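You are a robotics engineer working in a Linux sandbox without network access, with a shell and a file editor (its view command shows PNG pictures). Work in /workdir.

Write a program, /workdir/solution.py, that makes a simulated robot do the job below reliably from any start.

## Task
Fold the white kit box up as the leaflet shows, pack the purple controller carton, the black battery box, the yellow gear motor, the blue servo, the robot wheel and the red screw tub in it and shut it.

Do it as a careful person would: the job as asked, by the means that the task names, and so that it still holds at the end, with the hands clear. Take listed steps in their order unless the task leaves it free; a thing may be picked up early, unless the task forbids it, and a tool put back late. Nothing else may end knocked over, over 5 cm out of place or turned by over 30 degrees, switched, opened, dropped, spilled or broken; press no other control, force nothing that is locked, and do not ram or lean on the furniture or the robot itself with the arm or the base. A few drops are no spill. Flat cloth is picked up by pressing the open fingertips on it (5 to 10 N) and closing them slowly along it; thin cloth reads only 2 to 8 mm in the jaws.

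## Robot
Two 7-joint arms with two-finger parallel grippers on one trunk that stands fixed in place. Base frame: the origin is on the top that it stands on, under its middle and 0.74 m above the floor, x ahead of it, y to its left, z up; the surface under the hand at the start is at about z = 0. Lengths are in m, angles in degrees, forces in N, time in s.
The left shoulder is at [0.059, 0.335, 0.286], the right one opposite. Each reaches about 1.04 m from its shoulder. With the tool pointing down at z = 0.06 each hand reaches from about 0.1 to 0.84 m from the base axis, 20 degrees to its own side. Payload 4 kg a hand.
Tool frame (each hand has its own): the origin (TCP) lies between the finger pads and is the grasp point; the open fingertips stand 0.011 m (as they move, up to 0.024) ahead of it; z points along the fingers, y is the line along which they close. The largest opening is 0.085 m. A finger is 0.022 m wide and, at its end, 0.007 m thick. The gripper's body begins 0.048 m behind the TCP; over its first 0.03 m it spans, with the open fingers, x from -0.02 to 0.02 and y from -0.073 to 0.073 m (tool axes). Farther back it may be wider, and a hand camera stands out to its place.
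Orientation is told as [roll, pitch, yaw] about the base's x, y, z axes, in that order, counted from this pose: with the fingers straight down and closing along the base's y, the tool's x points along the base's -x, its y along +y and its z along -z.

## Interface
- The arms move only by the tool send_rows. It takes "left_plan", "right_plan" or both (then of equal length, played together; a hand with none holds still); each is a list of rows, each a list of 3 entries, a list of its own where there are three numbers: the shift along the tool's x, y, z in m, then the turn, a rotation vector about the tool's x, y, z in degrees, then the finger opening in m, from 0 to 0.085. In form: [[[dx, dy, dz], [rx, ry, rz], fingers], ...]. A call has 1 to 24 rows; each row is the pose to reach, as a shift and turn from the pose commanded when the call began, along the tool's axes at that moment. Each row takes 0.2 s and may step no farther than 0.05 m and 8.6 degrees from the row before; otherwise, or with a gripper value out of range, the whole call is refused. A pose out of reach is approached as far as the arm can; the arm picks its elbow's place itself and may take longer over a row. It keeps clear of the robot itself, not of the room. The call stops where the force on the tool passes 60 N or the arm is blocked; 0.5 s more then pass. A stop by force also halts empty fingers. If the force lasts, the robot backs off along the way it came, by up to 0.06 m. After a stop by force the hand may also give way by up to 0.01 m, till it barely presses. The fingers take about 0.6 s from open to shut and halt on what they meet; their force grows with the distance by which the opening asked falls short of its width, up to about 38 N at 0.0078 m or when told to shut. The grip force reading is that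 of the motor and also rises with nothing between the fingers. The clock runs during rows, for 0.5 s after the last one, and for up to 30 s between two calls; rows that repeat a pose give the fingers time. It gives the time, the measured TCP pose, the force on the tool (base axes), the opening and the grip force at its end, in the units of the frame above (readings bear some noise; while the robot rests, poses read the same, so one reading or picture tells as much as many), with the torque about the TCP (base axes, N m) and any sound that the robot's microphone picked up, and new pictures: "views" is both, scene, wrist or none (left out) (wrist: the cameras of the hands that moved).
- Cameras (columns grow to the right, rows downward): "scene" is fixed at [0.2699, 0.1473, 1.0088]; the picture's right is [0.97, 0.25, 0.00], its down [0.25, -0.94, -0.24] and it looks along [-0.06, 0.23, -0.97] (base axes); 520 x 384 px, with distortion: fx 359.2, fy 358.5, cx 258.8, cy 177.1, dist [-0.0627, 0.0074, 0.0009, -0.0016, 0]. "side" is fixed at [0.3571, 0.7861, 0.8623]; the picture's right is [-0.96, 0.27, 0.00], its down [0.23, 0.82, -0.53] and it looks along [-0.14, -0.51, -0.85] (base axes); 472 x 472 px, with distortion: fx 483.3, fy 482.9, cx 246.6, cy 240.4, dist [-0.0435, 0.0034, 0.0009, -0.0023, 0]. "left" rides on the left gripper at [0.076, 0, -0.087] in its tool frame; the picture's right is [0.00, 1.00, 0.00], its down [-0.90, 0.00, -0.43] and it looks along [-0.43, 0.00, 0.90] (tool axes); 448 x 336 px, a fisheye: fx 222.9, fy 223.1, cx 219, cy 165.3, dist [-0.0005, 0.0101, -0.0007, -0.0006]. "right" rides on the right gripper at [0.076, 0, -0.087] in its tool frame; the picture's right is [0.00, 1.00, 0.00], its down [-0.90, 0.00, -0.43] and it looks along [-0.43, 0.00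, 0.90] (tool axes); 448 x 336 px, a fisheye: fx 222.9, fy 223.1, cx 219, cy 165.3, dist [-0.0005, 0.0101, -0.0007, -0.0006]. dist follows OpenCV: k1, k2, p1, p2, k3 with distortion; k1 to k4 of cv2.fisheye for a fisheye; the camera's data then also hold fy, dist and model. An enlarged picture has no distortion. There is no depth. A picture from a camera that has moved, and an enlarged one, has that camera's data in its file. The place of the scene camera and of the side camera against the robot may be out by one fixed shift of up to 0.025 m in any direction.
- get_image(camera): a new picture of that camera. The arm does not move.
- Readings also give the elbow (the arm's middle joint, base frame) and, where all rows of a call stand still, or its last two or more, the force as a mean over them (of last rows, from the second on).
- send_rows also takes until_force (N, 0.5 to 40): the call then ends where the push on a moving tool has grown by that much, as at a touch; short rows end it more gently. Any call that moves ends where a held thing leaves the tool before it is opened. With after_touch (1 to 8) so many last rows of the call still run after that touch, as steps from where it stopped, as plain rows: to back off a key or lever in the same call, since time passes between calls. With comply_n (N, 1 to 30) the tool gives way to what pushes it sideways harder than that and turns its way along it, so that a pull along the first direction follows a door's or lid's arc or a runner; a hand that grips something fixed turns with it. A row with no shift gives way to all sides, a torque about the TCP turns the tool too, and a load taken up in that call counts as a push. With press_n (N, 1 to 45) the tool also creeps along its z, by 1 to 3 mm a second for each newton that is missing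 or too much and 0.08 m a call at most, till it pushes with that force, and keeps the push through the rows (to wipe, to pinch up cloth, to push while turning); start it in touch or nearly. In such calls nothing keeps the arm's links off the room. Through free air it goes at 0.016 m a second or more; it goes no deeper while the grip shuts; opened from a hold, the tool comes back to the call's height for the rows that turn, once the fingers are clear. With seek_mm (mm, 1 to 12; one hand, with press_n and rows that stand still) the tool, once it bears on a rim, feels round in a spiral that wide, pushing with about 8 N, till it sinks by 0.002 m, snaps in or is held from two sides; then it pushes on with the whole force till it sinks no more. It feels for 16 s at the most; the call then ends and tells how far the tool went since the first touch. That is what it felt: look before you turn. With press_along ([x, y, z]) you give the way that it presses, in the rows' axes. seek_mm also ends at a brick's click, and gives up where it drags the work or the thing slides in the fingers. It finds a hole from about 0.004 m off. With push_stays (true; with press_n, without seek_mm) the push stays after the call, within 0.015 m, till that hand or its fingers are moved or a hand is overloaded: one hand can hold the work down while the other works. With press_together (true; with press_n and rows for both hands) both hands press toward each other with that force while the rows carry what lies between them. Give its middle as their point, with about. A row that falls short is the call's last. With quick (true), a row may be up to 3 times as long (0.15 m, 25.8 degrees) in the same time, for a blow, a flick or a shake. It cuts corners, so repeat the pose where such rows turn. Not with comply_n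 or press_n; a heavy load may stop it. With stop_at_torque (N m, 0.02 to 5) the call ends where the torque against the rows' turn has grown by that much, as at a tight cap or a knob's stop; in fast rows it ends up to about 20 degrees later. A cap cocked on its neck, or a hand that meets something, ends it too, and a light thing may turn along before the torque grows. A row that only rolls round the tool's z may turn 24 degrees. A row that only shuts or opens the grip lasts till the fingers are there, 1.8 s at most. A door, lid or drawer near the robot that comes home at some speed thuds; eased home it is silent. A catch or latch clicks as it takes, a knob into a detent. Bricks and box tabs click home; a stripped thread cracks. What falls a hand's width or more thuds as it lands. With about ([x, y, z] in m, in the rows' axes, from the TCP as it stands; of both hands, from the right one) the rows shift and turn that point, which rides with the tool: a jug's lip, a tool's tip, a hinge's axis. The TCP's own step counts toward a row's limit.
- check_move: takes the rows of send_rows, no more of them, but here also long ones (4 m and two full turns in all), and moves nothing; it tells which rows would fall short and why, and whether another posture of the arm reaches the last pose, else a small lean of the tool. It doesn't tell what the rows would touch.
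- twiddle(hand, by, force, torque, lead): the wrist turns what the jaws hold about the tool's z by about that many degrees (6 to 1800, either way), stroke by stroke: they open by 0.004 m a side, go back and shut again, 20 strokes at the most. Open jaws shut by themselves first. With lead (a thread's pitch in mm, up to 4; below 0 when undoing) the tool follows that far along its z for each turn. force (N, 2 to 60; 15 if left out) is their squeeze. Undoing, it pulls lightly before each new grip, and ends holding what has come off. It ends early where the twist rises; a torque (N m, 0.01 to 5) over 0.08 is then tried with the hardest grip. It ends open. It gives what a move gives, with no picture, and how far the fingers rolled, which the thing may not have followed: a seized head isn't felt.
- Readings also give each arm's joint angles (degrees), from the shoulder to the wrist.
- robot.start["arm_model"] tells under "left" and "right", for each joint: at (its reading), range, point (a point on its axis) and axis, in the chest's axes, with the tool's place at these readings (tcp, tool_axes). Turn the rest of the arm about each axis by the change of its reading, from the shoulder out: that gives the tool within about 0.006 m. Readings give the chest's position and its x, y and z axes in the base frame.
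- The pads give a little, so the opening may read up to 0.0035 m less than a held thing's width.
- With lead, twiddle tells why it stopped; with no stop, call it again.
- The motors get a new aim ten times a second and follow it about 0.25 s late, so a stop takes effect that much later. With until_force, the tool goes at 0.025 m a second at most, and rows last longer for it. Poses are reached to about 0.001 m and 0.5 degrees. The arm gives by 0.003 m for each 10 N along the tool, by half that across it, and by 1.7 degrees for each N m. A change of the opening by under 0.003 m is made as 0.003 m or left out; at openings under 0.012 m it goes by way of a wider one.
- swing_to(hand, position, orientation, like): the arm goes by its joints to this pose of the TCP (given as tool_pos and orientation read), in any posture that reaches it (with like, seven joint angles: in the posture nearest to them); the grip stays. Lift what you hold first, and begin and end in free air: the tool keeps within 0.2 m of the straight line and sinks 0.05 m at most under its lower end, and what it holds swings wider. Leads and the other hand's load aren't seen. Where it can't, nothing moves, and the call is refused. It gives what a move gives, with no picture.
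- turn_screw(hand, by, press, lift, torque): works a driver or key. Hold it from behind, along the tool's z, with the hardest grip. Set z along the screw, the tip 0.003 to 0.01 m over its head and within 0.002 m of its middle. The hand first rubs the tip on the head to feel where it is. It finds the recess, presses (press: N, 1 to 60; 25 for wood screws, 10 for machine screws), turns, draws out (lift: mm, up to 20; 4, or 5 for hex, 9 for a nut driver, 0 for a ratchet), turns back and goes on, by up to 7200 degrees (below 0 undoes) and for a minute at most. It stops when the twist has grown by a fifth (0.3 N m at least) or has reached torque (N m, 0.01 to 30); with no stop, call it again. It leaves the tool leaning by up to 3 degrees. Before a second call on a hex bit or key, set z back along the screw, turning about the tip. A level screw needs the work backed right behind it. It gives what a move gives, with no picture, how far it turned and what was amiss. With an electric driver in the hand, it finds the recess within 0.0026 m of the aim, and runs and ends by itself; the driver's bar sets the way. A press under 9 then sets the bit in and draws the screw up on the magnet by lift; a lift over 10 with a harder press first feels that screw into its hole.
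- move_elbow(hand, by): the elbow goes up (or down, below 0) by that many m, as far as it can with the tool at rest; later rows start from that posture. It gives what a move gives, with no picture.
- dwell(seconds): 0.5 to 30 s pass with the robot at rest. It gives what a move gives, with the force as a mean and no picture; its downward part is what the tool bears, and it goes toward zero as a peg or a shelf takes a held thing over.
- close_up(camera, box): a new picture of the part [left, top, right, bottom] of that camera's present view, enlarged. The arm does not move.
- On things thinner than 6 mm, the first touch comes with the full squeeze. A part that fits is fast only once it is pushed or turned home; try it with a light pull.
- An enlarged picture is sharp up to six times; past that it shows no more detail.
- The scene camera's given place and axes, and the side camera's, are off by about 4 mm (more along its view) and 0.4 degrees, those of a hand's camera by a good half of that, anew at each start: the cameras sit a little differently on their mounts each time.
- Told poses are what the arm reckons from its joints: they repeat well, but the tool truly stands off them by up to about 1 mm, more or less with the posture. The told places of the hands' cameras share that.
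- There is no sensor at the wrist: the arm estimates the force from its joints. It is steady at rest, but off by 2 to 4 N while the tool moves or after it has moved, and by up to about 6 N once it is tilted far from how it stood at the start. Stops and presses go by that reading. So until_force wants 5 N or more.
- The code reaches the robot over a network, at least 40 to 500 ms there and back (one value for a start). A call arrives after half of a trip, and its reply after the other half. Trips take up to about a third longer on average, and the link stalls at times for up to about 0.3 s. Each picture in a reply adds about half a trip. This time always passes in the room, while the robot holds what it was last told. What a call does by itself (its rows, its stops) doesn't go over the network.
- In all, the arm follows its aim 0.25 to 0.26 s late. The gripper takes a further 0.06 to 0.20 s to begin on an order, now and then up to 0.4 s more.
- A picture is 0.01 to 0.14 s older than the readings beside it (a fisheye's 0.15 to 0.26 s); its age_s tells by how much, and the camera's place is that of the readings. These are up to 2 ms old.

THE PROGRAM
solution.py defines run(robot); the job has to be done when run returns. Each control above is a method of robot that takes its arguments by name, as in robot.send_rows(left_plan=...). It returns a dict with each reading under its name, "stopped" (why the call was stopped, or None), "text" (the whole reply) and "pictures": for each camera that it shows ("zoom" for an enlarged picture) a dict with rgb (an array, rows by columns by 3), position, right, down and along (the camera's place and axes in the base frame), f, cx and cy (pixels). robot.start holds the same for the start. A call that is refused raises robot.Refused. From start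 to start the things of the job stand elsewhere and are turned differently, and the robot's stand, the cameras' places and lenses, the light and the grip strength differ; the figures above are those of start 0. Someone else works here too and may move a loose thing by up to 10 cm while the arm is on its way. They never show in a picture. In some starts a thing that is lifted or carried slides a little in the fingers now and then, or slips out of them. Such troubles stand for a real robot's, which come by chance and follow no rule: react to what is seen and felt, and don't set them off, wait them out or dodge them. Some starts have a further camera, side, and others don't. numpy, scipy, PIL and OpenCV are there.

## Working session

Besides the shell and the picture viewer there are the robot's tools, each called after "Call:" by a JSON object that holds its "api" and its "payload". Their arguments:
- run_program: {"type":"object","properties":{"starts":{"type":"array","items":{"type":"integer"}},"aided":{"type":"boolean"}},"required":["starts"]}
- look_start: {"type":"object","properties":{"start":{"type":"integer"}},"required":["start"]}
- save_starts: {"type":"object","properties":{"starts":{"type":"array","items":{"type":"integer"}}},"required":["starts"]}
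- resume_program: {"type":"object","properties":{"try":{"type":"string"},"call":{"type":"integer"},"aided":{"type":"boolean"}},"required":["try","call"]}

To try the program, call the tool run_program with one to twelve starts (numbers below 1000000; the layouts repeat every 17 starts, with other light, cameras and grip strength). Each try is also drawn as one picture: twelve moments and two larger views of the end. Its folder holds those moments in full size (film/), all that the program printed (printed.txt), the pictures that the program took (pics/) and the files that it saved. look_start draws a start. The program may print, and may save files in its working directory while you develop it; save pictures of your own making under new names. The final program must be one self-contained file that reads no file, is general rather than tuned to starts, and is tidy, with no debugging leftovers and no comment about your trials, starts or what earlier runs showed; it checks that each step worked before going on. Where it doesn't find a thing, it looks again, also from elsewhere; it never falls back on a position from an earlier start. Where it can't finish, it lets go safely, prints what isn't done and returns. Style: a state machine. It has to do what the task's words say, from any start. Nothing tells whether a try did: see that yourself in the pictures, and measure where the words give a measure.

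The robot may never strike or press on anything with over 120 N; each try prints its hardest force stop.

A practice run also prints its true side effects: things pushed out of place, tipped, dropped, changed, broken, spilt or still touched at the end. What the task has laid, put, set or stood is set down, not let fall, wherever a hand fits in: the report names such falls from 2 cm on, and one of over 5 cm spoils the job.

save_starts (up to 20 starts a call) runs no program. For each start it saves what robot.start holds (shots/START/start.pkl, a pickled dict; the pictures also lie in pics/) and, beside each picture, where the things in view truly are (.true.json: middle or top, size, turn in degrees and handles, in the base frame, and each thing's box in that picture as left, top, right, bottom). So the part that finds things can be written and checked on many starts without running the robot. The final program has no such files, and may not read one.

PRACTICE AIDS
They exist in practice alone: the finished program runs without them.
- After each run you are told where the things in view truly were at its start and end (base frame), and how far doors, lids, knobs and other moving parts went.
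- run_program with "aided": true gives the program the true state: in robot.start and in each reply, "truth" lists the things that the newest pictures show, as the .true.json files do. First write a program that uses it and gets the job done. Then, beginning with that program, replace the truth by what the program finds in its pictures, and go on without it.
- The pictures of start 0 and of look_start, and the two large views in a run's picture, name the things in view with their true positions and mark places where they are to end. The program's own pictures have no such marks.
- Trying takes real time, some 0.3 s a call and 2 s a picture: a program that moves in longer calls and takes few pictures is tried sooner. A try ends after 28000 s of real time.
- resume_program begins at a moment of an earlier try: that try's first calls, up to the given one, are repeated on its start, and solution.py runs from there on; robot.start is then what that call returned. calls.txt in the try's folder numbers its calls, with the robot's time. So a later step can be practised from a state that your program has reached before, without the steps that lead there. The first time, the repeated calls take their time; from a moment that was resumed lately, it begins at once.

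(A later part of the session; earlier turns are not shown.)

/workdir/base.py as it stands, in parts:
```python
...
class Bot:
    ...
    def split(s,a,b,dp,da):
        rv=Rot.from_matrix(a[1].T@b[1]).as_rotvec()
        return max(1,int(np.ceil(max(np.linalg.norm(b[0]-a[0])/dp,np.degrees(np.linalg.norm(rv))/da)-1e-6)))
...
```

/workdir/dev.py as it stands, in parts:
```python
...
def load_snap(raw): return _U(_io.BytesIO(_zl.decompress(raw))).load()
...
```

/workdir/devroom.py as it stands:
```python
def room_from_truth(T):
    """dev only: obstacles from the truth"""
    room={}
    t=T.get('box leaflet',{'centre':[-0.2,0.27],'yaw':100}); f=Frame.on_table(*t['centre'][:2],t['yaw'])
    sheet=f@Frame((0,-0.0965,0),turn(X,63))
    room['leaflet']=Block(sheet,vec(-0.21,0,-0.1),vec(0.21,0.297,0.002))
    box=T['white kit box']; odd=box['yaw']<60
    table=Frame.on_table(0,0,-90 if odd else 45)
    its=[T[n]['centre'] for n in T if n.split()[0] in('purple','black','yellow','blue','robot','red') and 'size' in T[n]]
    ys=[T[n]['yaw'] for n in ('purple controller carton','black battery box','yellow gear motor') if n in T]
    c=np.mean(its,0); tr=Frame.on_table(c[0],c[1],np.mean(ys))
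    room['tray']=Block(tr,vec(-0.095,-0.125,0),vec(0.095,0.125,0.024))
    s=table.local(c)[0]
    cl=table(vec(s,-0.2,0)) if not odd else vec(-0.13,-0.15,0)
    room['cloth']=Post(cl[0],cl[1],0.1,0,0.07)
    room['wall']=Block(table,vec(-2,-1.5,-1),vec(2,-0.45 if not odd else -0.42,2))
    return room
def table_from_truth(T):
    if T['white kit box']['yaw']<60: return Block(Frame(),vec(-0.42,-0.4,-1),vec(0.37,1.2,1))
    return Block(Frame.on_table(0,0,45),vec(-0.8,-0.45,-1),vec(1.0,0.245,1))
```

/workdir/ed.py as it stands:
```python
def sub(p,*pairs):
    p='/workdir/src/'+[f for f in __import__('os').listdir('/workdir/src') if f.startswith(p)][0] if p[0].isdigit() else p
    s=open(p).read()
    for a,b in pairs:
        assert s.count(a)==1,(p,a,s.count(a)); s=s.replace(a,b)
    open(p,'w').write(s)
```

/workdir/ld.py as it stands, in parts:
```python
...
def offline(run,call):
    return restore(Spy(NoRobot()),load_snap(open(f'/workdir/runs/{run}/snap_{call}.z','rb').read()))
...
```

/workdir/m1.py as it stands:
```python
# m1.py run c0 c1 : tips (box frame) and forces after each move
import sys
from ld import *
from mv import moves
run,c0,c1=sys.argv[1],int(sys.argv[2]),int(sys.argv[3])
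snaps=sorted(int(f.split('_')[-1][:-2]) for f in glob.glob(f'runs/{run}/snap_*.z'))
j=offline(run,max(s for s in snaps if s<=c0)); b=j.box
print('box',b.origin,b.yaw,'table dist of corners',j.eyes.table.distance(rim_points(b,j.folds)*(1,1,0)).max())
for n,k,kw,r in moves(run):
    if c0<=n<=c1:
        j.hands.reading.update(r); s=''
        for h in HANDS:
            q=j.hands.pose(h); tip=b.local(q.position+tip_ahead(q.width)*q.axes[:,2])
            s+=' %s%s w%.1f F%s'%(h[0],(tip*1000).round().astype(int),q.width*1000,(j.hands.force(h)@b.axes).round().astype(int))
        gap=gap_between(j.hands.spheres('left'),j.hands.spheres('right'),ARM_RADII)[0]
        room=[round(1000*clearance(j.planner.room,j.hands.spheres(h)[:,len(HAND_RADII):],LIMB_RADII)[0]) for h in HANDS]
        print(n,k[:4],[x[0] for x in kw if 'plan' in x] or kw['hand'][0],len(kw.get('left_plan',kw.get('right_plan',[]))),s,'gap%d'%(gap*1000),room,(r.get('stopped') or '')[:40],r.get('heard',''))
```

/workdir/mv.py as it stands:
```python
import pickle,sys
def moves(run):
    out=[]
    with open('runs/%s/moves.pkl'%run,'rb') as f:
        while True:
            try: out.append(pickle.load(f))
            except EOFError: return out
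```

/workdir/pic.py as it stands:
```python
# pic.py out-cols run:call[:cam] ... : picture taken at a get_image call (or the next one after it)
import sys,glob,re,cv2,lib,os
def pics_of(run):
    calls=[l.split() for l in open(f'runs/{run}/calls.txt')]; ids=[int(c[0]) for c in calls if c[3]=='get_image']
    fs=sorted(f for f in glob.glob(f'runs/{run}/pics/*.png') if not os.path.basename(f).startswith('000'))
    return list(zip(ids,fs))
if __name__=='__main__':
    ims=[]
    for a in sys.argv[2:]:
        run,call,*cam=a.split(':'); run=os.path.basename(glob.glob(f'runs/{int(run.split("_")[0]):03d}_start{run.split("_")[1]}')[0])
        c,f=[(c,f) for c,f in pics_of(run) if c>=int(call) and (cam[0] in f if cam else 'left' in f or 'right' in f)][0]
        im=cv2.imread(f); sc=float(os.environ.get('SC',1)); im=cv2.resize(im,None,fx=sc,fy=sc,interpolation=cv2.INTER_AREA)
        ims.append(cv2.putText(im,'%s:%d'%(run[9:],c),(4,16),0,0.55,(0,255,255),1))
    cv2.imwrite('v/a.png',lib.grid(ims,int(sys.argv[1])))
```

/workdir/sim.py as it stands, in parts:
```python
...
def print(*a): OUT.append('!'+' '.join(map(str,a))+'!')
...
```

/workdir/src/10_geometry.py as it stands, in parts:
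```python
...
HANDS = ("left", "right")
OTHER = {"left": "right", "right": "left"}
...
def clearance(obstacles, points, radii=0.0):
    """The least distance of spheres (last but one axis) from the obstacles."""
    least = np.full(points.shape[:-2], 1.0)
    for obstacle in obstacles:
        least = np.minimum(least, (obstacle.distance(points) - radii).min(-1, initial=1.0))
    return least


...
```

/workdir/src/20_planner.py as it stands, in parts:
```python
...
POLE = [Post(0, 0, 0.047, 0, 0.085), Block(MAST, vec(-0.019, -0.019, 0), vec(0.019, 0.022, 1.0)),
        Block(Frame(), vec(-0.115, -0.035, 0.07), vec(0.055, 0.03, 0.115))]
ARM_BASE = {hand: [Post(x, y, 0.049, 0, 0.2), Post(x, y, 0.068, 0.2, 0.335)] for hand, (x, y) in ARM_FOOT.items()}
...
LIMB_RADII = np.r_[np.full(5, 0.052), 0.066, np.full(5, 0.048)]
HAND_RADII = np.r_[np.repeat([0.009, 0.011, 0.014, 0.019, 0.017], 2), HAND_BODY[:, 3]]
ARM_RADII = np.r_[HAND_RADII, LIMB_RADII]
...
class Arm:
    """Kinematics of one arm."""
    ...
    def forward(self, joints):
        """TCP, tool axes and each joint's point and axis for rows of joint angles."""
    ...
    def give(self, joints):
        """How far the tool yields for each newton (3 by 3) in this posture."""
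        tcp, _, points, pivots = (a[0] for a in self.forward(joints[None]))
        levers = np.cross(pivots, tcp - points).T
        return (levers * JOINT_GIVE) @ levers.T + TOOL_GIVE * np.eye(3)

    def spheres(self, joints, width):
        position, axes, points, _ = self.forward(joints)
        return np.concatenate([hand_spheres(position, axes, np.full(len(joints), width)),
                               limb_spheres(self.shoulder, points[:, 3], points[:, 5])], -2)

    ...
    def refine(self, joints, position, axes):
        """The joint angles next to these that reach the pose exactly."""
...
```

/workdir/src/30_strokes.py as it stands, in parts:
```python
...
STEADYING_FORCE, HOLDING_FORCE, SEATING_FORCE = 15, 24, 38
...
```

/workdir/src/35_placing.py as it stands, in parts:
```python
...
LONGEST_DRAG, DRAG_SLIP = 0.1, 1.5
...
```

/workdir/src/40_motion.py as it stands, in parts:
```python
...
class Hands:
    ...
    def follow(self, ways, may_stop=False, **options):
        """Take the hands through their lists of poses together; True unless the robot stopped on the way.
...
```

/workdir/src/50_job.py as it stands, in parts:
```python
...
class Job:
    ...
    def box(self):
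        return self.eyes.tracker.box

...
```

```bash
cd /workdir && python3 m1.py 067_start98 27 42 | cut -c1-190; python3 m1.py 067_start98 222 240 | cut -c1-190; python3 - <<'E'
import pickle,numpy as np
f=open('/workdir/runs/067_start98/moves.pkl','rb')
while True:
    try: n,k,kw,r=pickle.load(f)
    except EOFError: break
    if n in(38,39,231,234,235,236,237,240): print(n,[ (q,v) for q,v in r.items() if 'reach' in q],r['left_joint angles'],r['right_joint angles'],r['left_wrist_force'],r['right_wrist_force'])
E
```

```text
box [0.1164 0.1408 0.    ] 71.5964729825023 table dist of corners 0.06674606161185814
223 swin r 0  l[ 359 -177  372] w36.0 F[1 0 0] r[ -44 -278  348] w36.0 F[ 1 -1  1] gap288 [338, 86]  
224 swin l 0  l[116 -65 220] w36.0 F[ 1  0 -1] r[ -44 -277  348] w36.0 F[ 1 -1  0] gap131 [340, 86]  
225 swin l 0  l[  0   7 145] w36.0 F[0 0 0] r[ -44 -277  348] w36.0 F[ 1 -1  1] gap67 [342, 86]  
226 swin l 0  l[-28  47 104] w36.0 F[0 0 1] r[ -44 -277  348] w36.0 F[ 1 -1  0] gap179 [345, 86]  
227 swin r 0  l[-28  46 103] w36.0 F[0 0 0] r[  30 -150  133] w36.0 F[0 0 0] gap109 [345, 106]  
228 send ['r', 'l'] 1  l[-28  46 102] w0.0 F[ 0 -1  1] r[  30 -150  132] w0.0 F[0 0 0] gap110 [345, 106]  
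232 send ['l'] 7  l[-14  45   1] w0.0 F[-4 -2 20] r[  30 -150  132] w0.0 F[0 0 0] gap124 [318, 106]  
234 send ['r'] 24  l[-14  45   1] w0.0 F[-4 -2 21] r[ 32 -55  79] w0.0 F[ 0 -2  1] gap40 [318, 120]  
235 send ['r'] 24  l[-14  46   1] w0.0 F[-4 -2 21] r[ 31 -48  70] w0.0 F[ 1 -1  3] gap34 [318, 20]  
236 send ['r'] 1  l[-14  46   1] w0.0 F[-4 -1 21] r[ 32 -48  69] w19.6 F[ 0 -2  1] gap35 [318, 20]  
237 send ['r'] 5  l[-14  46   1] w0.0 F[-4 -2 20] r[ 31 -48  69] w20.0 F[ 0 -1  1] gap34 [318, 20]  
238 send ['r'] 1  l[-14  46   1] w0.0 F[-4 -1 21] r[ 32 -48  71] w39.6 F[ 0 -1  2] gap34 [318, 20]  
239 send ['r'] 5  l[-14  46   1] w0.0 F[-3 -1 21] r[ 32 -48  71] w39.6 F[ 0 -1  2] gap34 [318, 20]  
240 send ['r'] 1  l[-14  46   1] w0.0 F[-4 -1 21] r[ 33 -48  75] w60.1 F[ 0 -1  2] gap32 [318, 20]  
38 [] [122.8, -15.1, -3.3, 100.0, -1.0, 94.9, 4.9] [79.7, 40.4, -1.6, 109.4, 2.2, 29.6, -15.0] [-0.5, -0.5, 0.1] [1.4, 1.0, 24.4]
39 [] [122.8, -15.1, -3.3, 100.0, -1.0, 94.9, 4.9] [78.6, 40.8, -2.3, 108.0, 2.0, 31.3, -14.1] [-0.7, -0.4, -0.1] [2.1, 0.9, 3.4]
234 [] [94.8, 33.4, 0.2, 140.2, 12.1, 20.7, 91.9] [63.2, 48.9, -23.6, 76.2, 16.5, 70.6, -16.9] [0.7, -4.0, 20.9] [1.6, -1.0, 1.3]
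235 [('right hand out of reach, approached as far as the arm can', 'row 4 (row 4: the arm would meet the other arm; short by 0.004 m and 0.0 degrees)')] [94.8, 33.4, 0.2, 140.2, 12.1, 20.7, 91.9] [45.9, 84.0, -98.8, 75.9, 76.6, 107.3, -52.9] [0.4, -4.1, 20.7] [1.6, 0.1, 3.0]
236 [] [94.8, 33.4, 0.2, 140.2, 12.1, 20.7, 91.9] [45.9, 84.1, -98.7, 75.9, 76.7, 107.3, -52.9] [0.2, -4.1, 20.7] [1.8, -0.4, 1.4]
237 [('right hand out of reach, approached as far as the arm can', 'row 1 (row 1: the arm would meet the other arm; short by 0.011 m and 0.0 degrees)')] [94.8, 33.4, 0.2, 140.2, 12.1, 20.7, 91.9] [45.9, 84.0, -98.7, 75.9, 76.7, 107.3, -52.9] [0.3, -4.0, 20.5] [1.2, -0.6, 1.4]
240 [] [94.8, 33.4, 0.1, 140.2, 12.1, 20.7, 91.9] [45.9, 83.9, -98.7, 75.9, 76.7, 107.3, -53.0] [0.0, -3.8, 20.8] [0.6, -0.3, 2.2]Traceback (most recent call last):
  File "/workdir/m1.py", line 7, in <module>
    j=offline(run,max(s for s in snaps if s<=c0)); b=j.box
                  ~~~^^^^^^^^^^^^^^^^^^^^^^^^^^^
ValueError: max() iterable argument is empty
```

```bash
cd /workdir && grep -A14 "^FOLD inner" runs/067_start97/log.txt | cut -c1-200; python3 m1.py 067_start97 268 284 | cut -c1-190; grep -A8 "^FOLD back wall" runs/067_start97/log.txt | cut -c1-200 | grep -v "^     [a-z]* seen"; python3 m1.py 067_start97 398 408 | cut -c1-190
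```

```text
FOLD inner wall t=564 call=257 m7 r z[0. 0.] x[1. 0.] @[  60 -105] | l z[0.3 0.2] x[-0.  1.] @[-15  45]
     rilesc seen box 139,164,62 d0.7 err -1.4,-1.0,-0.5 wt=33/16 iw=11/28
     ri seen box 138,163,62 d1.1 err -2.3,-0.9,-0.5 wt=36/16 iw=7/28
LOCK inner wall t=604 call=270 
   sound click, click
CHECK inner wall t=637 call=282 
     leriscsi seen box 142,164,62 d0.7 err -0.7,-2.8,0.2 lfe=97/90
   -> OK fw=92/90 wt=90/89 iw=90/91 pinch None moved 1,-1 lfe:99>89 votes [-19246 -10850  -7532      0]
FOLD left wing t=637 call=286 m12 l z[ 0.  -0.4] x[1. 0.] @[-163  236] | r z[0.  0.5] x[-0.  -0.9] @[-30 150]
     lerisc seen box 142,163,62 d0.7 err -1.2,-3.0,0.2 
     le seen box 141,163,62 d1.1 err -1.0,-2.6,0.2 
CHECK left wing t=675 call=300 
     leriscsi seen box 142,162,61 d0.9 err -1.4,-3.3,-0.6 
   -> OK lw=92/93 pinch None moved 1,0  votes [-2656 -3158 -3141 -1998 -1804     0]
SLIDE right wing t=675 call=304 
box [0.1389 0.1641 0.    ] 62.48531119557223 table dist of corners 0.07404837286045202
269 send ['l'] 6  l[-14  45   3] w0.0 F[-1 -1 17] r[  60 -149  131] w0.0 F[-2 -1 -2] gap93 [235, 41]  
271 send ['r'] 24  l[-14  45   3] w0.0 F[-1 -1 18] r[ 59 -57  76] w0.0 F[ 1 -2  0] gap32 [235, 37]  
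272 send ['r'] 24  l[-14  45   3] w0.0 F[-1 -1 17] r[ 59 -70  46] w54.7 F[-1 -1  1] gap41 [235, 33]  
273 send ['r'] 3  l[-14  46   3] w0.0 F[-1 -1 17] r[ 59 -66  46] w47.3 F[ 0 -1  0] gap39 [235, 33]  
274 send ['r'] 20  l[-14  46   3] w0.0 F[-1 -1 17] r[ 59 -71   9] w6.5 F[-1  4 -1] gap30 [235, 29]  
275 send ['l'] 12  l[-80 -72  62] w0.0 F[-1 -1  0] r[ 59 -73   8] w6.5 F[-1  0 -2] gap30 [222, 29]  
276 send ['r'] 1  l[-81 -72  62] w0.0 F[-1 -1  0] r[ 59 -72   9] w6.5 F[-1 -1 -2] gap31 [223, 29]  
277 send ['l'] 3  l[-81 -72  57] w0.0 F[ 0 -2 18] r[ 59 -72   9] w6.5 F[ 0  0 -2] gap30 [221, 29]  
278 send ['l'] 4  l[-81 -71  54] w0.0 F[-1 -1 32] r[ 59 -72   8] w6.5 F[ 0  0 -2] gap29 [220, 29]  click, click
279 send ['r'] 3  l[-81 -71  54] w0.0 F[-1 -1 32] r[ 59 -72   9] w20.1 F[-1  0 -2] gap29 [220, 29]  
280 send ['l'] 2  l[-81 -71  55] w0.0 F[-1 -1 12] r[ 59 -72   9] w20.1 F[-1  0 -2] gap30 [219, 29]  
281 send ['r'] 5  l[-81 -71  55] w0.0 F[-1 -1 11] r[ 59 -72 100] w20.1 F[-1  0 -1] gap56 [219, 40]  
282 send ['l'] 4  l[-81 -72 116] w0.0 F[ 0 -1  0] r[ 59 -72 100] w20.1 F[-1  0 -1] gap31 [259, 40]  
FOLD back wall t=885 call=393 m3 l z[ 0.3 -0. ] x[-1. -0.] @[  0 270] | r z[0.  0.6] x[ 1. -0.] @[  0 -72]
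CHECK back wall t=931 call=408 
   -> FAILED bw=2/? pinch None moved 6,1  votes [    0 -1939 -2998 -1067]
SLIDE back wall t=935 call=413 
     move ('right', {'wall': 'front wall'}, 3, array([-0.022,  0.175]), 76)
--
FOLD back wall t=976 call=430 m6 l z[ 0.3 -0. ] x[-1. -0.] @[  0 270] | r z[-0.4  0.4] x[-0.6  0.6] @[  0 -72]
     le unseen box -44,182,55 d1.4 err -0.1,-2.3,-0.1 wt=90/78 iw=90/101
CHECK back wall t=1015 call=443 
   -> FAILED bw=2/? pinch None moved 3,0  votes [   0 -374 -743 -159]
SLIDE back wall t=1018 call=448 
     move ('left', {'wall': 'left side'}, 2, array([-0.058,  0.175]), 56)
--
FOLD back wall t=1055 call=466 m-1 l z[ 0.3 -0. ] x[-1. -0.] @[  0 270] | r z[-0.4  0.4] x[-0.6  0.6] @[  0 -72]
CHECK back wall t=1094 call=479 
   -> OK wt=90/78 iw=90/101 bw=21/? ld=-1/15 tf=52/63 pinch None moved 5,0 ld:-2>15 votes [-219 -181 -718    0]
SEEK purple controller carton t=1100 call=488 
     item carton left True err 1.7,-0.1,0 
box [-0.0133  0.1755  0.    ] 81.49476809223641 table dist of corners 0.15247582477514676
398 send ['l', 'r'] 1  l[  0 273  94] w60.5 F[-1  0 -1] r[   0 -105  151] w0.0 F[-2  0  0] gap130 [347, 50]  
402 send ['r'] 6  l[  0 273  94] w60.5 F[-1  0 -1] r[  0 -72  52] w0.0 F[0 0 8] gap160 [347, 36]  
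404 send ['l'] 24  l[ -1 259  76] w0.0 F[ 0 -1 -1] r[ -2 -72  49] w0.0 F[-1  0 -1] gap157 [347, 36]  
405 send ['l'] 24  l[  0  71 209] w0.0 F[1 0 0] r[ -2 -72  49] w0.0 F[-1  0 -1] gap63 [325, 36]  
406 send ['l'] 24  l[ -1 209 162] w59.5 F[-1  0 -1] r[ -2 -72  49] w0.0 F[-1  0 -1] gap157 [344, 36]  
407 send ['l'] 5  l[  0 196 212] w59.5 F[-1  0 -2] r[ -2 -72  49] w0.0 F[-1  0 -1] gap160 [342, 36]  
408 send ['r'] 6  l[  0 196 212] w59.5 F[ 0  0 -2] r[   0 -105  151] w0.0 F[-1  1 -2] gap112 [342, 50]  
```

```bash
cd /workdir && cat > q18.py <<'E'
from ld import *
import pickle
def moves(run):
    f=open(f'/workdir/runs/{run}/moves.pkl','rb'); M={}
    while True:
        try: n,k,kw,r=pickle.load(f); M[n]=(k,kw,r)
        except EOFError: return M
if __name__=='__main__':
    j=offline('067_start98',222); M=moves('067_start98')
    for n in (232,234,235,237,240,244,250):
        r=M[n][2]; S={h:j.planner.arms[h].spheres(np.radians(r[h+'_joint angles'])[None],r[h+'_width'])[0] for h in HANDS}
        D=np.linalg.norm(S['left'][:,None]-S['right'],axis=-1)-ARM_RADII[:,None]-ARM_RADII
        idx=np.dstack(np.unravel_index(np.argsort(D.ravel())[:5],D.shape))[0]
        print(n,[(int(a),int(b),round(D[a,b]*1000)) for a,b in idx],[v for q,v in r.items() if 'reach' in q], r['right_tool_pos'])
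    print(M[235][1]['right_plan'][:6])
    for n in (36,37,38,39): 
        if n in M: r=M[n][2]; print(n,M[n][0],r['right_tool_pos'],r['right_orientation'],r['right_wrist_force'],r['stopped'],M[n][1].get('right_plan'))
E
python3 q18.py; sed -n 1,22p runs/067_start98/log.txt | cut -c1-160; python3 pic.py 3 67_98:35:right 67_98:40:right 67_98:233:right
```

```text
232 [(20, 8, 125), (20, 6, 125), (12, 8, 130), (20, 4, 131), (28, 29, 131)] [] [0.2696, 0.1267, 0.1557]
234 [(22, 16, 41), (21, 16, 48), (20, 6, 55), (21, 15, 56), (9, 6, 57)] [] [0.1803, 0.1582, 0.1024]
235 [(22, 16, 35), (21, 16, 40), (9, 6, 48), (9, 8, 48), (21, 15, 49)] ['row 4 (row 4: the arm would meet the other arm; short by 0.004 m and 0.0 degrees)'] [0.173, 0.1602, 0.0937]
237 [(22, 16, 35), (21, 16, 39), (9, 6, 43), (9, 4, 48), (21, 15, 49)] ['row 1 (row 1: the arm would meet the other arm; short by 0.011 m and 0.0 degrees)'] [0.1736, 0.1602, 0.0933]
240 [(9, 4, 32), (22, 16, 34), (9, 6, 37), (9, 2, 39), (21, 16, 40)] [] [0.1739, 0.1604, 0.0941]
244 [(9, 4, 25), (9, 2, 29), (9, 0, 31), (22, 16, 34), (9, 6, 36)] [] [0.1739, 0.1605, 0.093]
250 [(9, 4, 25), (9, 2, 29), (9, 0, 31), (22, 16, 34), (9, 6, 36)] ['row 1 (row 1: the arm would meet the other arm; short by 0.011 m and 0.0 degrees)'] [0.1739, 0.1605, 0.093]
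[[[0.00062, -0.0025, 0.00293], [0.0, 0.0, 0.0], 0.0], [[0.00125, -0.005, 0.00587], [0.0, 0.0, 0.0], 0.0], [[0.00187, -0.0075, 0.0088], [0.0, 0.0, 0.0], 0.0], [[0.00249, -0.01, 0.01174], [0.0, 0.0, 0.0], 0.0], [[0.00251, -0.00762, 0.01224], [0.0, 0.0, 0.0], 0.0047692307692307695], [[0.00253, -0.00523, 0.01275], [0.0, 0.0, 0.0], 0.009538461538461539]]
38 send_rows [0.1287, 0.0985, 0.0257] [-0.1, 0.7, -112.2] [1.4, 1.0, 24.4] None [[[-5e-05, 0.00014, 0.03067], [0.0, 0.0, 0.024], 0.0], [[-0.0001, 0.00028, 0.06133], [0.0, 0.0, 0.048], 0.0], [[-0.00015, 0.00042, 0.092], [0.0, 0.0, 0.072], 0.0], [[-0.00015, 0.00042, 0.096], [0.0, 0.0, 0.072], 0.0], [[-0.00015, 0.00042, 0.1], [0.0, 0.0, 0.072], 0.0], [[-0.00238, 0.00097, 0.10651], [0.0, 0.0, 0.072], 0.0], [[-0.00461, 0.00151, 0.11302], [0.0, 0.0, 0.072], 0.0]]
39 send_rows [0.1312, 0.1003, 0.026] [-0.4, -0.2, -112.0] [2.1, 0.9, 3.4] stopped in row 3 (right hand): the force on the tool passed its limit at 60 N (the readings are from after the stop); the commanded pose is now the measured one [[[0.00651, 0.00271, -8e-05], [0.0, 0.0, 0.0], 0.0], [[0.01303, 0.00542, -0.00016], [0.0, 0.0, 0.0], 0.0], [[0.01954, 0.00813, -0.00023], [0.0, 0.0, 0.0], 0.0], [[0.02605, 0.01084, -0.00031], [0.0, 0.0, 0.0], 0.0], [[0.03257, 0.01355, -0.00039], [0.0, 0.0, 0.0], 0.0], [[0.03908, 0.01626, -0.00047], [0.0, 0.0, 0.0], 0.0], [[0.04559, 0.01897, -0.00054], [0.0, 0.0, 0.0], 0.0]]
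NO SIDE
SURVEY None t=0 call=0 
     lerisc seen box 116,126,112 d0.8 err 0.4,-0.4,-0.3 
   cpu survey 13
SLIDE left side t=53 call=29 
     move ('right', {}, 7, array([0.152, 0.162]), 113)
     risc seen box 116,126,112 d0.8 err 0.0,-0.6,-0.3 
   stopped send_rows stopped in row 3 (right hand): the force on the tool passed its limit at 60 N (the readings are from after the stop); the commanded pose is
left side: stopped in row 3 (right hand): the force on the tool passed its limit at 60 N (the readings are from after the stop); the commanded pose is now the m
RECOVER left side t=75 call=39 
     lerisc seen box 119,128,112 d0.9 err 0.5,-0.2,-0.3 
SLIDE left side t=79 call=44 
     move ('right', {}, 5, array([0.146, 0.155]), 113)
     risc seen box 120,128,112 d0.8 err 0.4,-0.3,-0.3 
     risc seen box 136,145,112 d1.0 err 0.8,-0.1,-0.0 
     risc seen box 143,152,113 d1.0 err 0.3,-0.9,0.0 
     risc seen box 144,152,112 d0.9 err 0.0,0.4,-0.0 
FOLD left side t=91 call=58 m14 r z[0. 0.] x[1. 0.] @[-174    0] | l z[0.  0.7] x[ 1. -0.] @[ 30 -50]
     rilesc seen box 145,153,113 d0.7 err 0.1,-0.1,0.1 
     ri seen box 145,152,113 d1.0 err -0.3,-0.3,0.3 
CHECK left side t=124 call=73 
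     lerisc seen box 144,154,112 d0.8 err 0.0,-0.1,-0.3 
```

View /workdir/v/a.png

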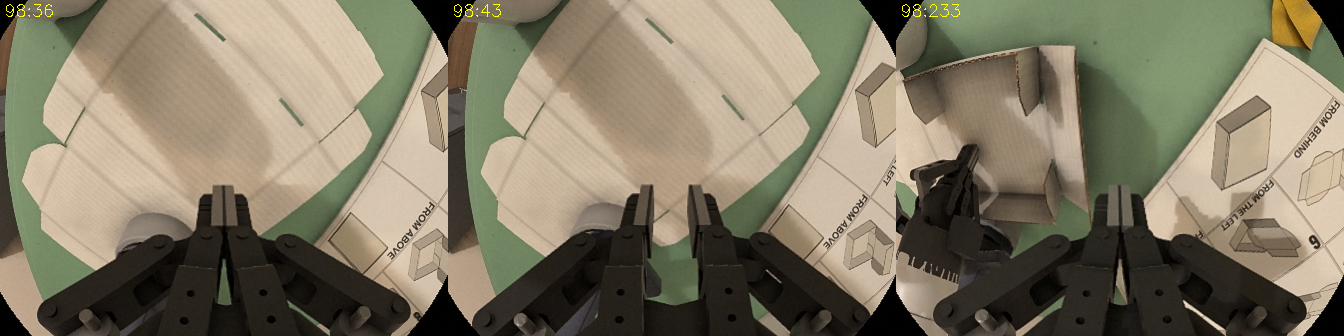

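```bash
cd /workdir && cat > q19.py <<'E'
exec(open('/workdir/q18.py').read().split("if __name__")[0])
cls=lambda i:'F' if i<10 else 'H' if i<15 or 17<=i<21 else 'W' if i<17 else 'U' if i<27 else 'A'
R=collections.defaultdict(list); C=np.array([cls(i) for i in range(32)])
for d in sorted(glob.glob('runs/0[56]*_start*')):
    run=d[5:]; sn=glob.glob(d+'/snap_*.z')
    if not sn or not glob.glob(d+'/moves.pkl'): continue
    try: rd=load_snap(open(sn[0],'rb').read())['reading']; arms={h:Arm(h,rd) for h in HANDS}
    except Exception as e: continue
    for n,(k,kw,r) in moves(run).items():
        why=[v for q,v in r.items() if 'reach' in q]
        if k!='send_rows': continue
        S={h:arms[h].spheres(np.radians(r[h+'_joint angles'])[None],np.clip(r[h+'_width'],0,.085))[0] for h in HANDS}
        D=np.linalg.norm(S['left'][:,None]-S['right'],axis=-1)-ARM_RADII[:,None]-ARM_RADII
        best={}
        for a in 'FHWUA':
            for b in 'FHWUA':
                key=''.join(sorted(a+b)); best[key]=min(best.get(key,1),D[C==a][:,C==b].min())
        if why: print(run,n,why[0][:70],{k:round(v*1000) for k,v in best.items() if v<0.05})
        elif run!='067_start98':
            for key,v in best.items(): R[key].append((round(v*1000),run[1:3]+'_'+run[9:]+':%d'%n))
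for key,v in R.items():
    v.sort(); seen=set(); out=[]
    for g,w in v:
        if w.split(':')[0] not in seen: seen.add(w.split(':')[0]); out.append(g)
    print(key,out[:9])
j=offline('067_start98',222); r=moves('067_start98')[38][2]; G=j.planner.arms['right'].give(np.radians(r['right_joint angles'])); print(G*1000, np.linalg.inv(G)/1000)
E
python3 q19.py | uniq -f2 | head -50
```

```text
055_start34 145 row 5 (row 5: the arm would meet the robot's body; short by 0.016 m an {}
067_start98 235 row 4 (row 4: the arm would meet the other arm; short by 0.004 m and 0 {'FF': 48, 'UW': 35}
067_start98 237 row 1 (row 1: the arm would meet the other arm; short by 0.011 m and 0 {'FF': 43, 'UW': 35}
067_start98 239 row 1 (row 1: the arm would meet the other arm; short by 0.011 m and 0 {'FF': 39, 'FH': 50, 'UW': 35}
067_start98 241 row 1 (row 1: the arm would meet the other arm; short by 0.011 m and 0 {'FF': 32, 'FH': 49, 'UW': 34}
067_start98 243 row 1 (row 1: the arm would meet the other arm; short by 0.011 m and 0 {'FF': 26, 'FH': 45, 'UW': 34}
067_start98 245 row 1 (row 1: the arm would meet the other arm; short by 0.011 m and 0 {'FF': 25, 'FH': 44, 'UW': 34}
FF [21, 22, 22, 27, 28, 30, 30, 33, 33]
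FH [22, 26, 27, 27, 27, 27, 27, 28, 28]
FW [38, 46, 49, 52, 52, 55, 64, 64, 68]
FU [66, 69, 79, 82, 92, 92, 92, 92, 93]
AF [37, 60, 86, 86, 87, 96, 98, 98, 100]
HH [24, 24, 25, 27, 27, 27, 27, 28, 28]
HW [40, 42, 46, 50, 56, 56, 58, 58, 59]
HU [32, 36, 39, 40, 40, 42, 43, 45, 49]
AH [64, 66, 69, 69, 70, 73, 74, 75, 76]
WW [45, 50, 62, 64, 65, 65, 71, 71, 75]
UW [26, 29, 29, 31, 31, 33, 33, 33, 34]
AW [30, 37, 40, 52, 53, 54, 56, 57, 58]
UU [25, 26, 38, 42, 47, 47, 56, 62, 66]
AU [26, 32, 32, 34, 36, 40, 41, 45, 48]
AA [11, 15, 26, 29, 31, 32, 43, 43, 56]
[[0.6659 0.0038 0.0329]
 [0.0038 0.6537 0.2176]
 [0.0329 0.2176 0.5197]] [[ 1.5069  0.0267 -0.1065]
 [ 0.0267  1.7779 -0.7461]
 [-0.1065 -0.7461  2.2435]]
```

```bash
cd /workdir && cat > q20.py <<'E'
exec(open('/workdir/q18.py').read().split("if __name__")[0])
cls=lambda i:'F' if i<10 else 'H' if i<15 or 17<=i<21 else 'W' if i<17 else 'U' if i<27 else 'A'
C=np.array([cls(i) for i in range(32)]); near=[]
for d in sorted(glob.glob('runs/06[037]_start*')):
    run=d[5:]; sn=glob.glob(d+'/snap_*.z')
    rd=load_snap(open(sn[0],'rb').read())['reading']; arms={h:Arm(h,rd) for h in HANDS}; prev=None
    for n,(k,kw,r) in moves(run).items():
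        if k=='send_rows' and prev and not r['stopped']:
          for h in HANDS:
            if h+'_plan' not in kw: continue
            q=np.radians(prev[h+'_joint angles']); p0,a0=(a[0] for a in arms[h].forward(q[None])[:2]); Q=[]
            rows=kw[h+'_plan']
            for sh,tw,w in rows[1::2]+rows[-1:]: q=arms[h].refine(q,p0+a0@sh,a0@Rotation.from_rotvec(tw,degrees=True).as_matrix()); Q.append(q)
            dev=np.abs(np.degrees(q)-r[h+'_joint angles']).max()
            S=arms[h].spheres(np.array(Q),np.clip(r[h+'_width'],0,.085)); o=OTHER[h]; So=arms[o].spheres(np.radians(r[o+'_joint angles'])[None],np.clip(r[o+'_width'],0,.085))[0]
            D=(np.linalg.norm(S[:,:,None]-So,axis=-1)-ARM_RADII[:,None]-ARM_RADII).min(0); big=np.isin(C,list('WUA'))
            Db=np.where(big[:,None]&big,D,1); a,b=np.unravel_index(Db.argmin(),D.shape)
            if dev>12 or Db.min()<0.036: print(run[1:3],run[9:],n,h[0],'dev',round(dev),'big',C[a]+C[b],a,b,round(Db.min()*1000),'any',round(D.min()*1000),'stand',round(1000*clearance(POLE+ARM_BASE[o],S,ARM_RADII).min()),np.degrees(q).round().astype(int) if dev>12 else '')
        prev=r
E
time python3 q20.py > o2.txt; grep -v "dev [0-9] \|dev 1[0-2] " o2.txt | cut -c1-130| head -40; grep "dev [0-9] " o2.txt | awk '{print $8,$9,$10,$11}' | sort -k1,3 -k4n | sort -u -k1,3 | tr '\n' ';'
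```

```text
60 51 128 r dev 24 big WU 16 21 26 any 26 stand 35 [ 81  46  -2  91  -2  55 -13]
67 98 235 r dev 76 big WU 16 22 33 any 33 stand 43 [ 62  51 -23  78  18  66 -16]
AA 29 27 24;AA 29 30 31;AA 30 28 35;AA 30 29 26;UA 26 28 34;UU 26 26 25;UW 21 16 32;UW 22 16 34;WU 16 21 25;WU 16 22 27;WU 16 23 24;WU 16 24 36;
real	0m55.848s
user	0m55.869s
sys	0m0.156s
```

```bash
cd /workdir && python3 - <<'E'
from ed import sub
sub('20',('LIMB_RADII = np.r_[np.full(5, 0.052), 0.066, np.full(5, 0.048)]','LIMB_RADII = np.r_[0.07, 0.07, 0.06, 0.052, 0.052, 0.066, np.full(5, 0.048)]'),
('- HAND_RADII[:, None] - LIMB_RADII[0]','- HAND_RADII[:, None] - LIMB_RADII[3]'))
sub('50',('''        pressing, left = way[-1], DRAG_SLIP * np.linalg.norm(goal - self.box.origin)
        self.hands.follow({hand: way[1:]})
''','''        pressing, left = way[-1]._replace(load=STEADYING_FORCE), DRAG_SLIP * np.linalg.norm(goal - self.box.origin)
        self.hands.follow({hand: way[1:-1] + [pressing]})
'''))
E
awk '/^FOLD back wall/{f=1} f' runs/067_start97/log.txt | cut -c1-150 | head -24; python3 m1.py 067_start97 413 443 | cut -c1-150 | grep -v swin; python3 pic.py 4 67_97:399:right 67_97:403:left 67_97:410:right 67_97:409:left 67_97:436:right 67_97:439:left 67_97:445:right 67_97:473:left
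```

```text
FOLD back wall t=885 call=393 m3 l z[ 0.3 -0. ] x[-1. -0.] @[  0 270] | r z[0.  0.6] x[ 1. -0.] @[  0 -72]
     lerisc seen box -13,175,81 d0.9 err -0.4,-2.1,-0.5 wt=90/80 iw=90/99
     le seen box -14,175,81 d1.2 err -0.3,-2.7,0.7 wt=90/80 iw=90/99
CHECK back wall t=931 call=408 
     leriscsi seen box -22,175,80 d0.9 err -1.7,-0.8,-1.1 wt=90/80 iw=90/99
   -> FAILED bw=2/? pinch None moved 6,1  votes [    0 -1939 -2998 -1067]
SLIDE back wall t=935 call=413 
     move ('right', {'wall': 'front wall'}, 3, array([-0.022,  0.175]), 76)
     risc seen box -21,175,81 d0.7 err -1.2,-1.3,-0.9 wt=90/80 iw=90/99
     risc seen box -20,174,76 d1.0 err -1.4,-2.1,0.1 wt=90/79 iw=90/100
SLIDE back wall t=958 call=422 
     move ('right', {'wall': 'front wall'}, 7, array([-0.047,  0.183]), 56)
     risc seen box -20,174,76 d0.9 err -1.5,-1.8,0.2 wt=90/79 iw=90/100
     risc seen box -43,181,56 d1.1 err -0.6,-3.1,0.1 wt=90/78 iw=90/101
FOLD back wall t=976 call=430 m6 l z[ 0.3 -0. ] x[-1. -0.] @[  0 270] | r z[-0.4  0.4] x[-0.6  0.6] @[  0 -72]
     lerisc seen box -44,182,55 d0.9 err -0.3,-2.5,-0.0 wt=90/78 iw=90/101
     le unseen box -44,182,55 d1.4 err -0.1,-2.3,-0.1 wt=90/78 iw=90/101
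CHECK back wall t=1015 call=443 
     leriscsi seen box -48,184,55 d1.0 err -1.4,-1.2,-0.4 wt=90/78 iw=90/101
   -> FAILED bw=2/? pinch None moved 3,0  votes [   0 -374 -743 -159]
SLIDE back wall t=1018 call=448 
     move ('left', {'wall': 'left side'}, 2, array([-0.058,  0.175]), 56)
     lesc seen box -49,183,55 d0.8 err -1.7,-1.1,-0.6 wt=90/78 iw=90/101 lbe=83/94
     lesc seen box -56,173,54 d1.1 err -1.6,-1.7,-0.3 wt=90/78 iw=90/101 lbe=83/94
box [-0.0225  0.1752  0.    ] 80.8981262675142 table dist of corners 0.15964875839168802
413 send ['l'] 1  l[ -3 185 220] w85.0 F[-1  0 -2] r[   3 -114  151] w0.0 F[-2  1 -2] gap95 [324, 32]  
415 send ['r'] 1  l[ -3 185 220] w85.0 F[-1  0 -2] r[  0 -72 100] w36.0 F[-1  1 -1] gap25 [324, 36]  
418 send ['r'] 13  l[ -3 185 220] w85.0 F[-1  0 -2] r[  1 -72  25] w6.5 F[-1  0 -2] gap32 [324, 27]  
419 send ['r'] 2  l[ -3 185 220] w85.0 F[-1  0 -2] r[ -7 -72  26] w6.5 F[-1  0 -1] gap39 [324, 29]  
420 send ['r'] 4  l[ -3 185 220] w85.0 F[-1  1 -1] r[ -6 -72 101] w36.4 F[-1 -1 -2] gap31 [324, 38]  
423 send ['r'] 1  l[ -3 185 220] w85.0 F[-1  0 -2] r[ -7 -74 100] w36.4 F[-1  0 -1] gap31 [324, 37]  
426 send ['r'] 13  l[ -3 185 220] w85.0 F[-1  0 -2] r[ -7 -74  26] w6.5 F[-1 -1  0] gap39 [324, 28]  
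427 send ['r'] 6  l[ -3 185 220] w85.0 F[-1  0 -2] r[-26 -40  26] w6.5 F[ 0 -1 -1] gap57 [324, 34]  
428 send ['r'] 4  l[ -3 185 220] w85.0 F[-1  0 -1] r[-27 -41 100] w36.4 F[-1  1 -3] gap50 [324, 43]  
433 send ['l', 'r'] 1  l[118 270  94] w60.5 F[-1  0  0] r[-17 -73 154] w0.0 F[-2  0 -1] gap55 [329, 28]  
437 send ['r'] 7  l[118 270  93] w60.5 F[-1  0  0] r[-28 -43  54] w0.0 F[-3  0  7] gap102 [329, 18]  
439 send ['l'] 24  l[112 256  76] w0.0 F[-2  0 -2] r[-28 -44  54] w0.0 F[-3  0  6] gap97 [329, 18]  
440 send ['l'] 24  l[ 34  85 209] w0.0 F[0 0 0] r[-28 -44  54] w0.0 F[-3 -1  5] gap31 [308, 18]  
441 send ['l'] 24  l[ 92 211 163] w59.5 F[0 1 0] r[-28 -44  54] w0.0 F[-3  0  5] gap87 [326, 18]  
442 send ['l'] 5  l[ 87 200 212] w59.5 F[-1  0 -1] r[-28 -43  54] w0.0 F[-3  0  5] gap91 [324, 18]  
443 send ['r'] 6  l[ 87 200 212] w59.5 F[ 0  0 -1] r[-16 -73 154] w0.0 F[-1  1 -2] gap47 [324, 28]  
```

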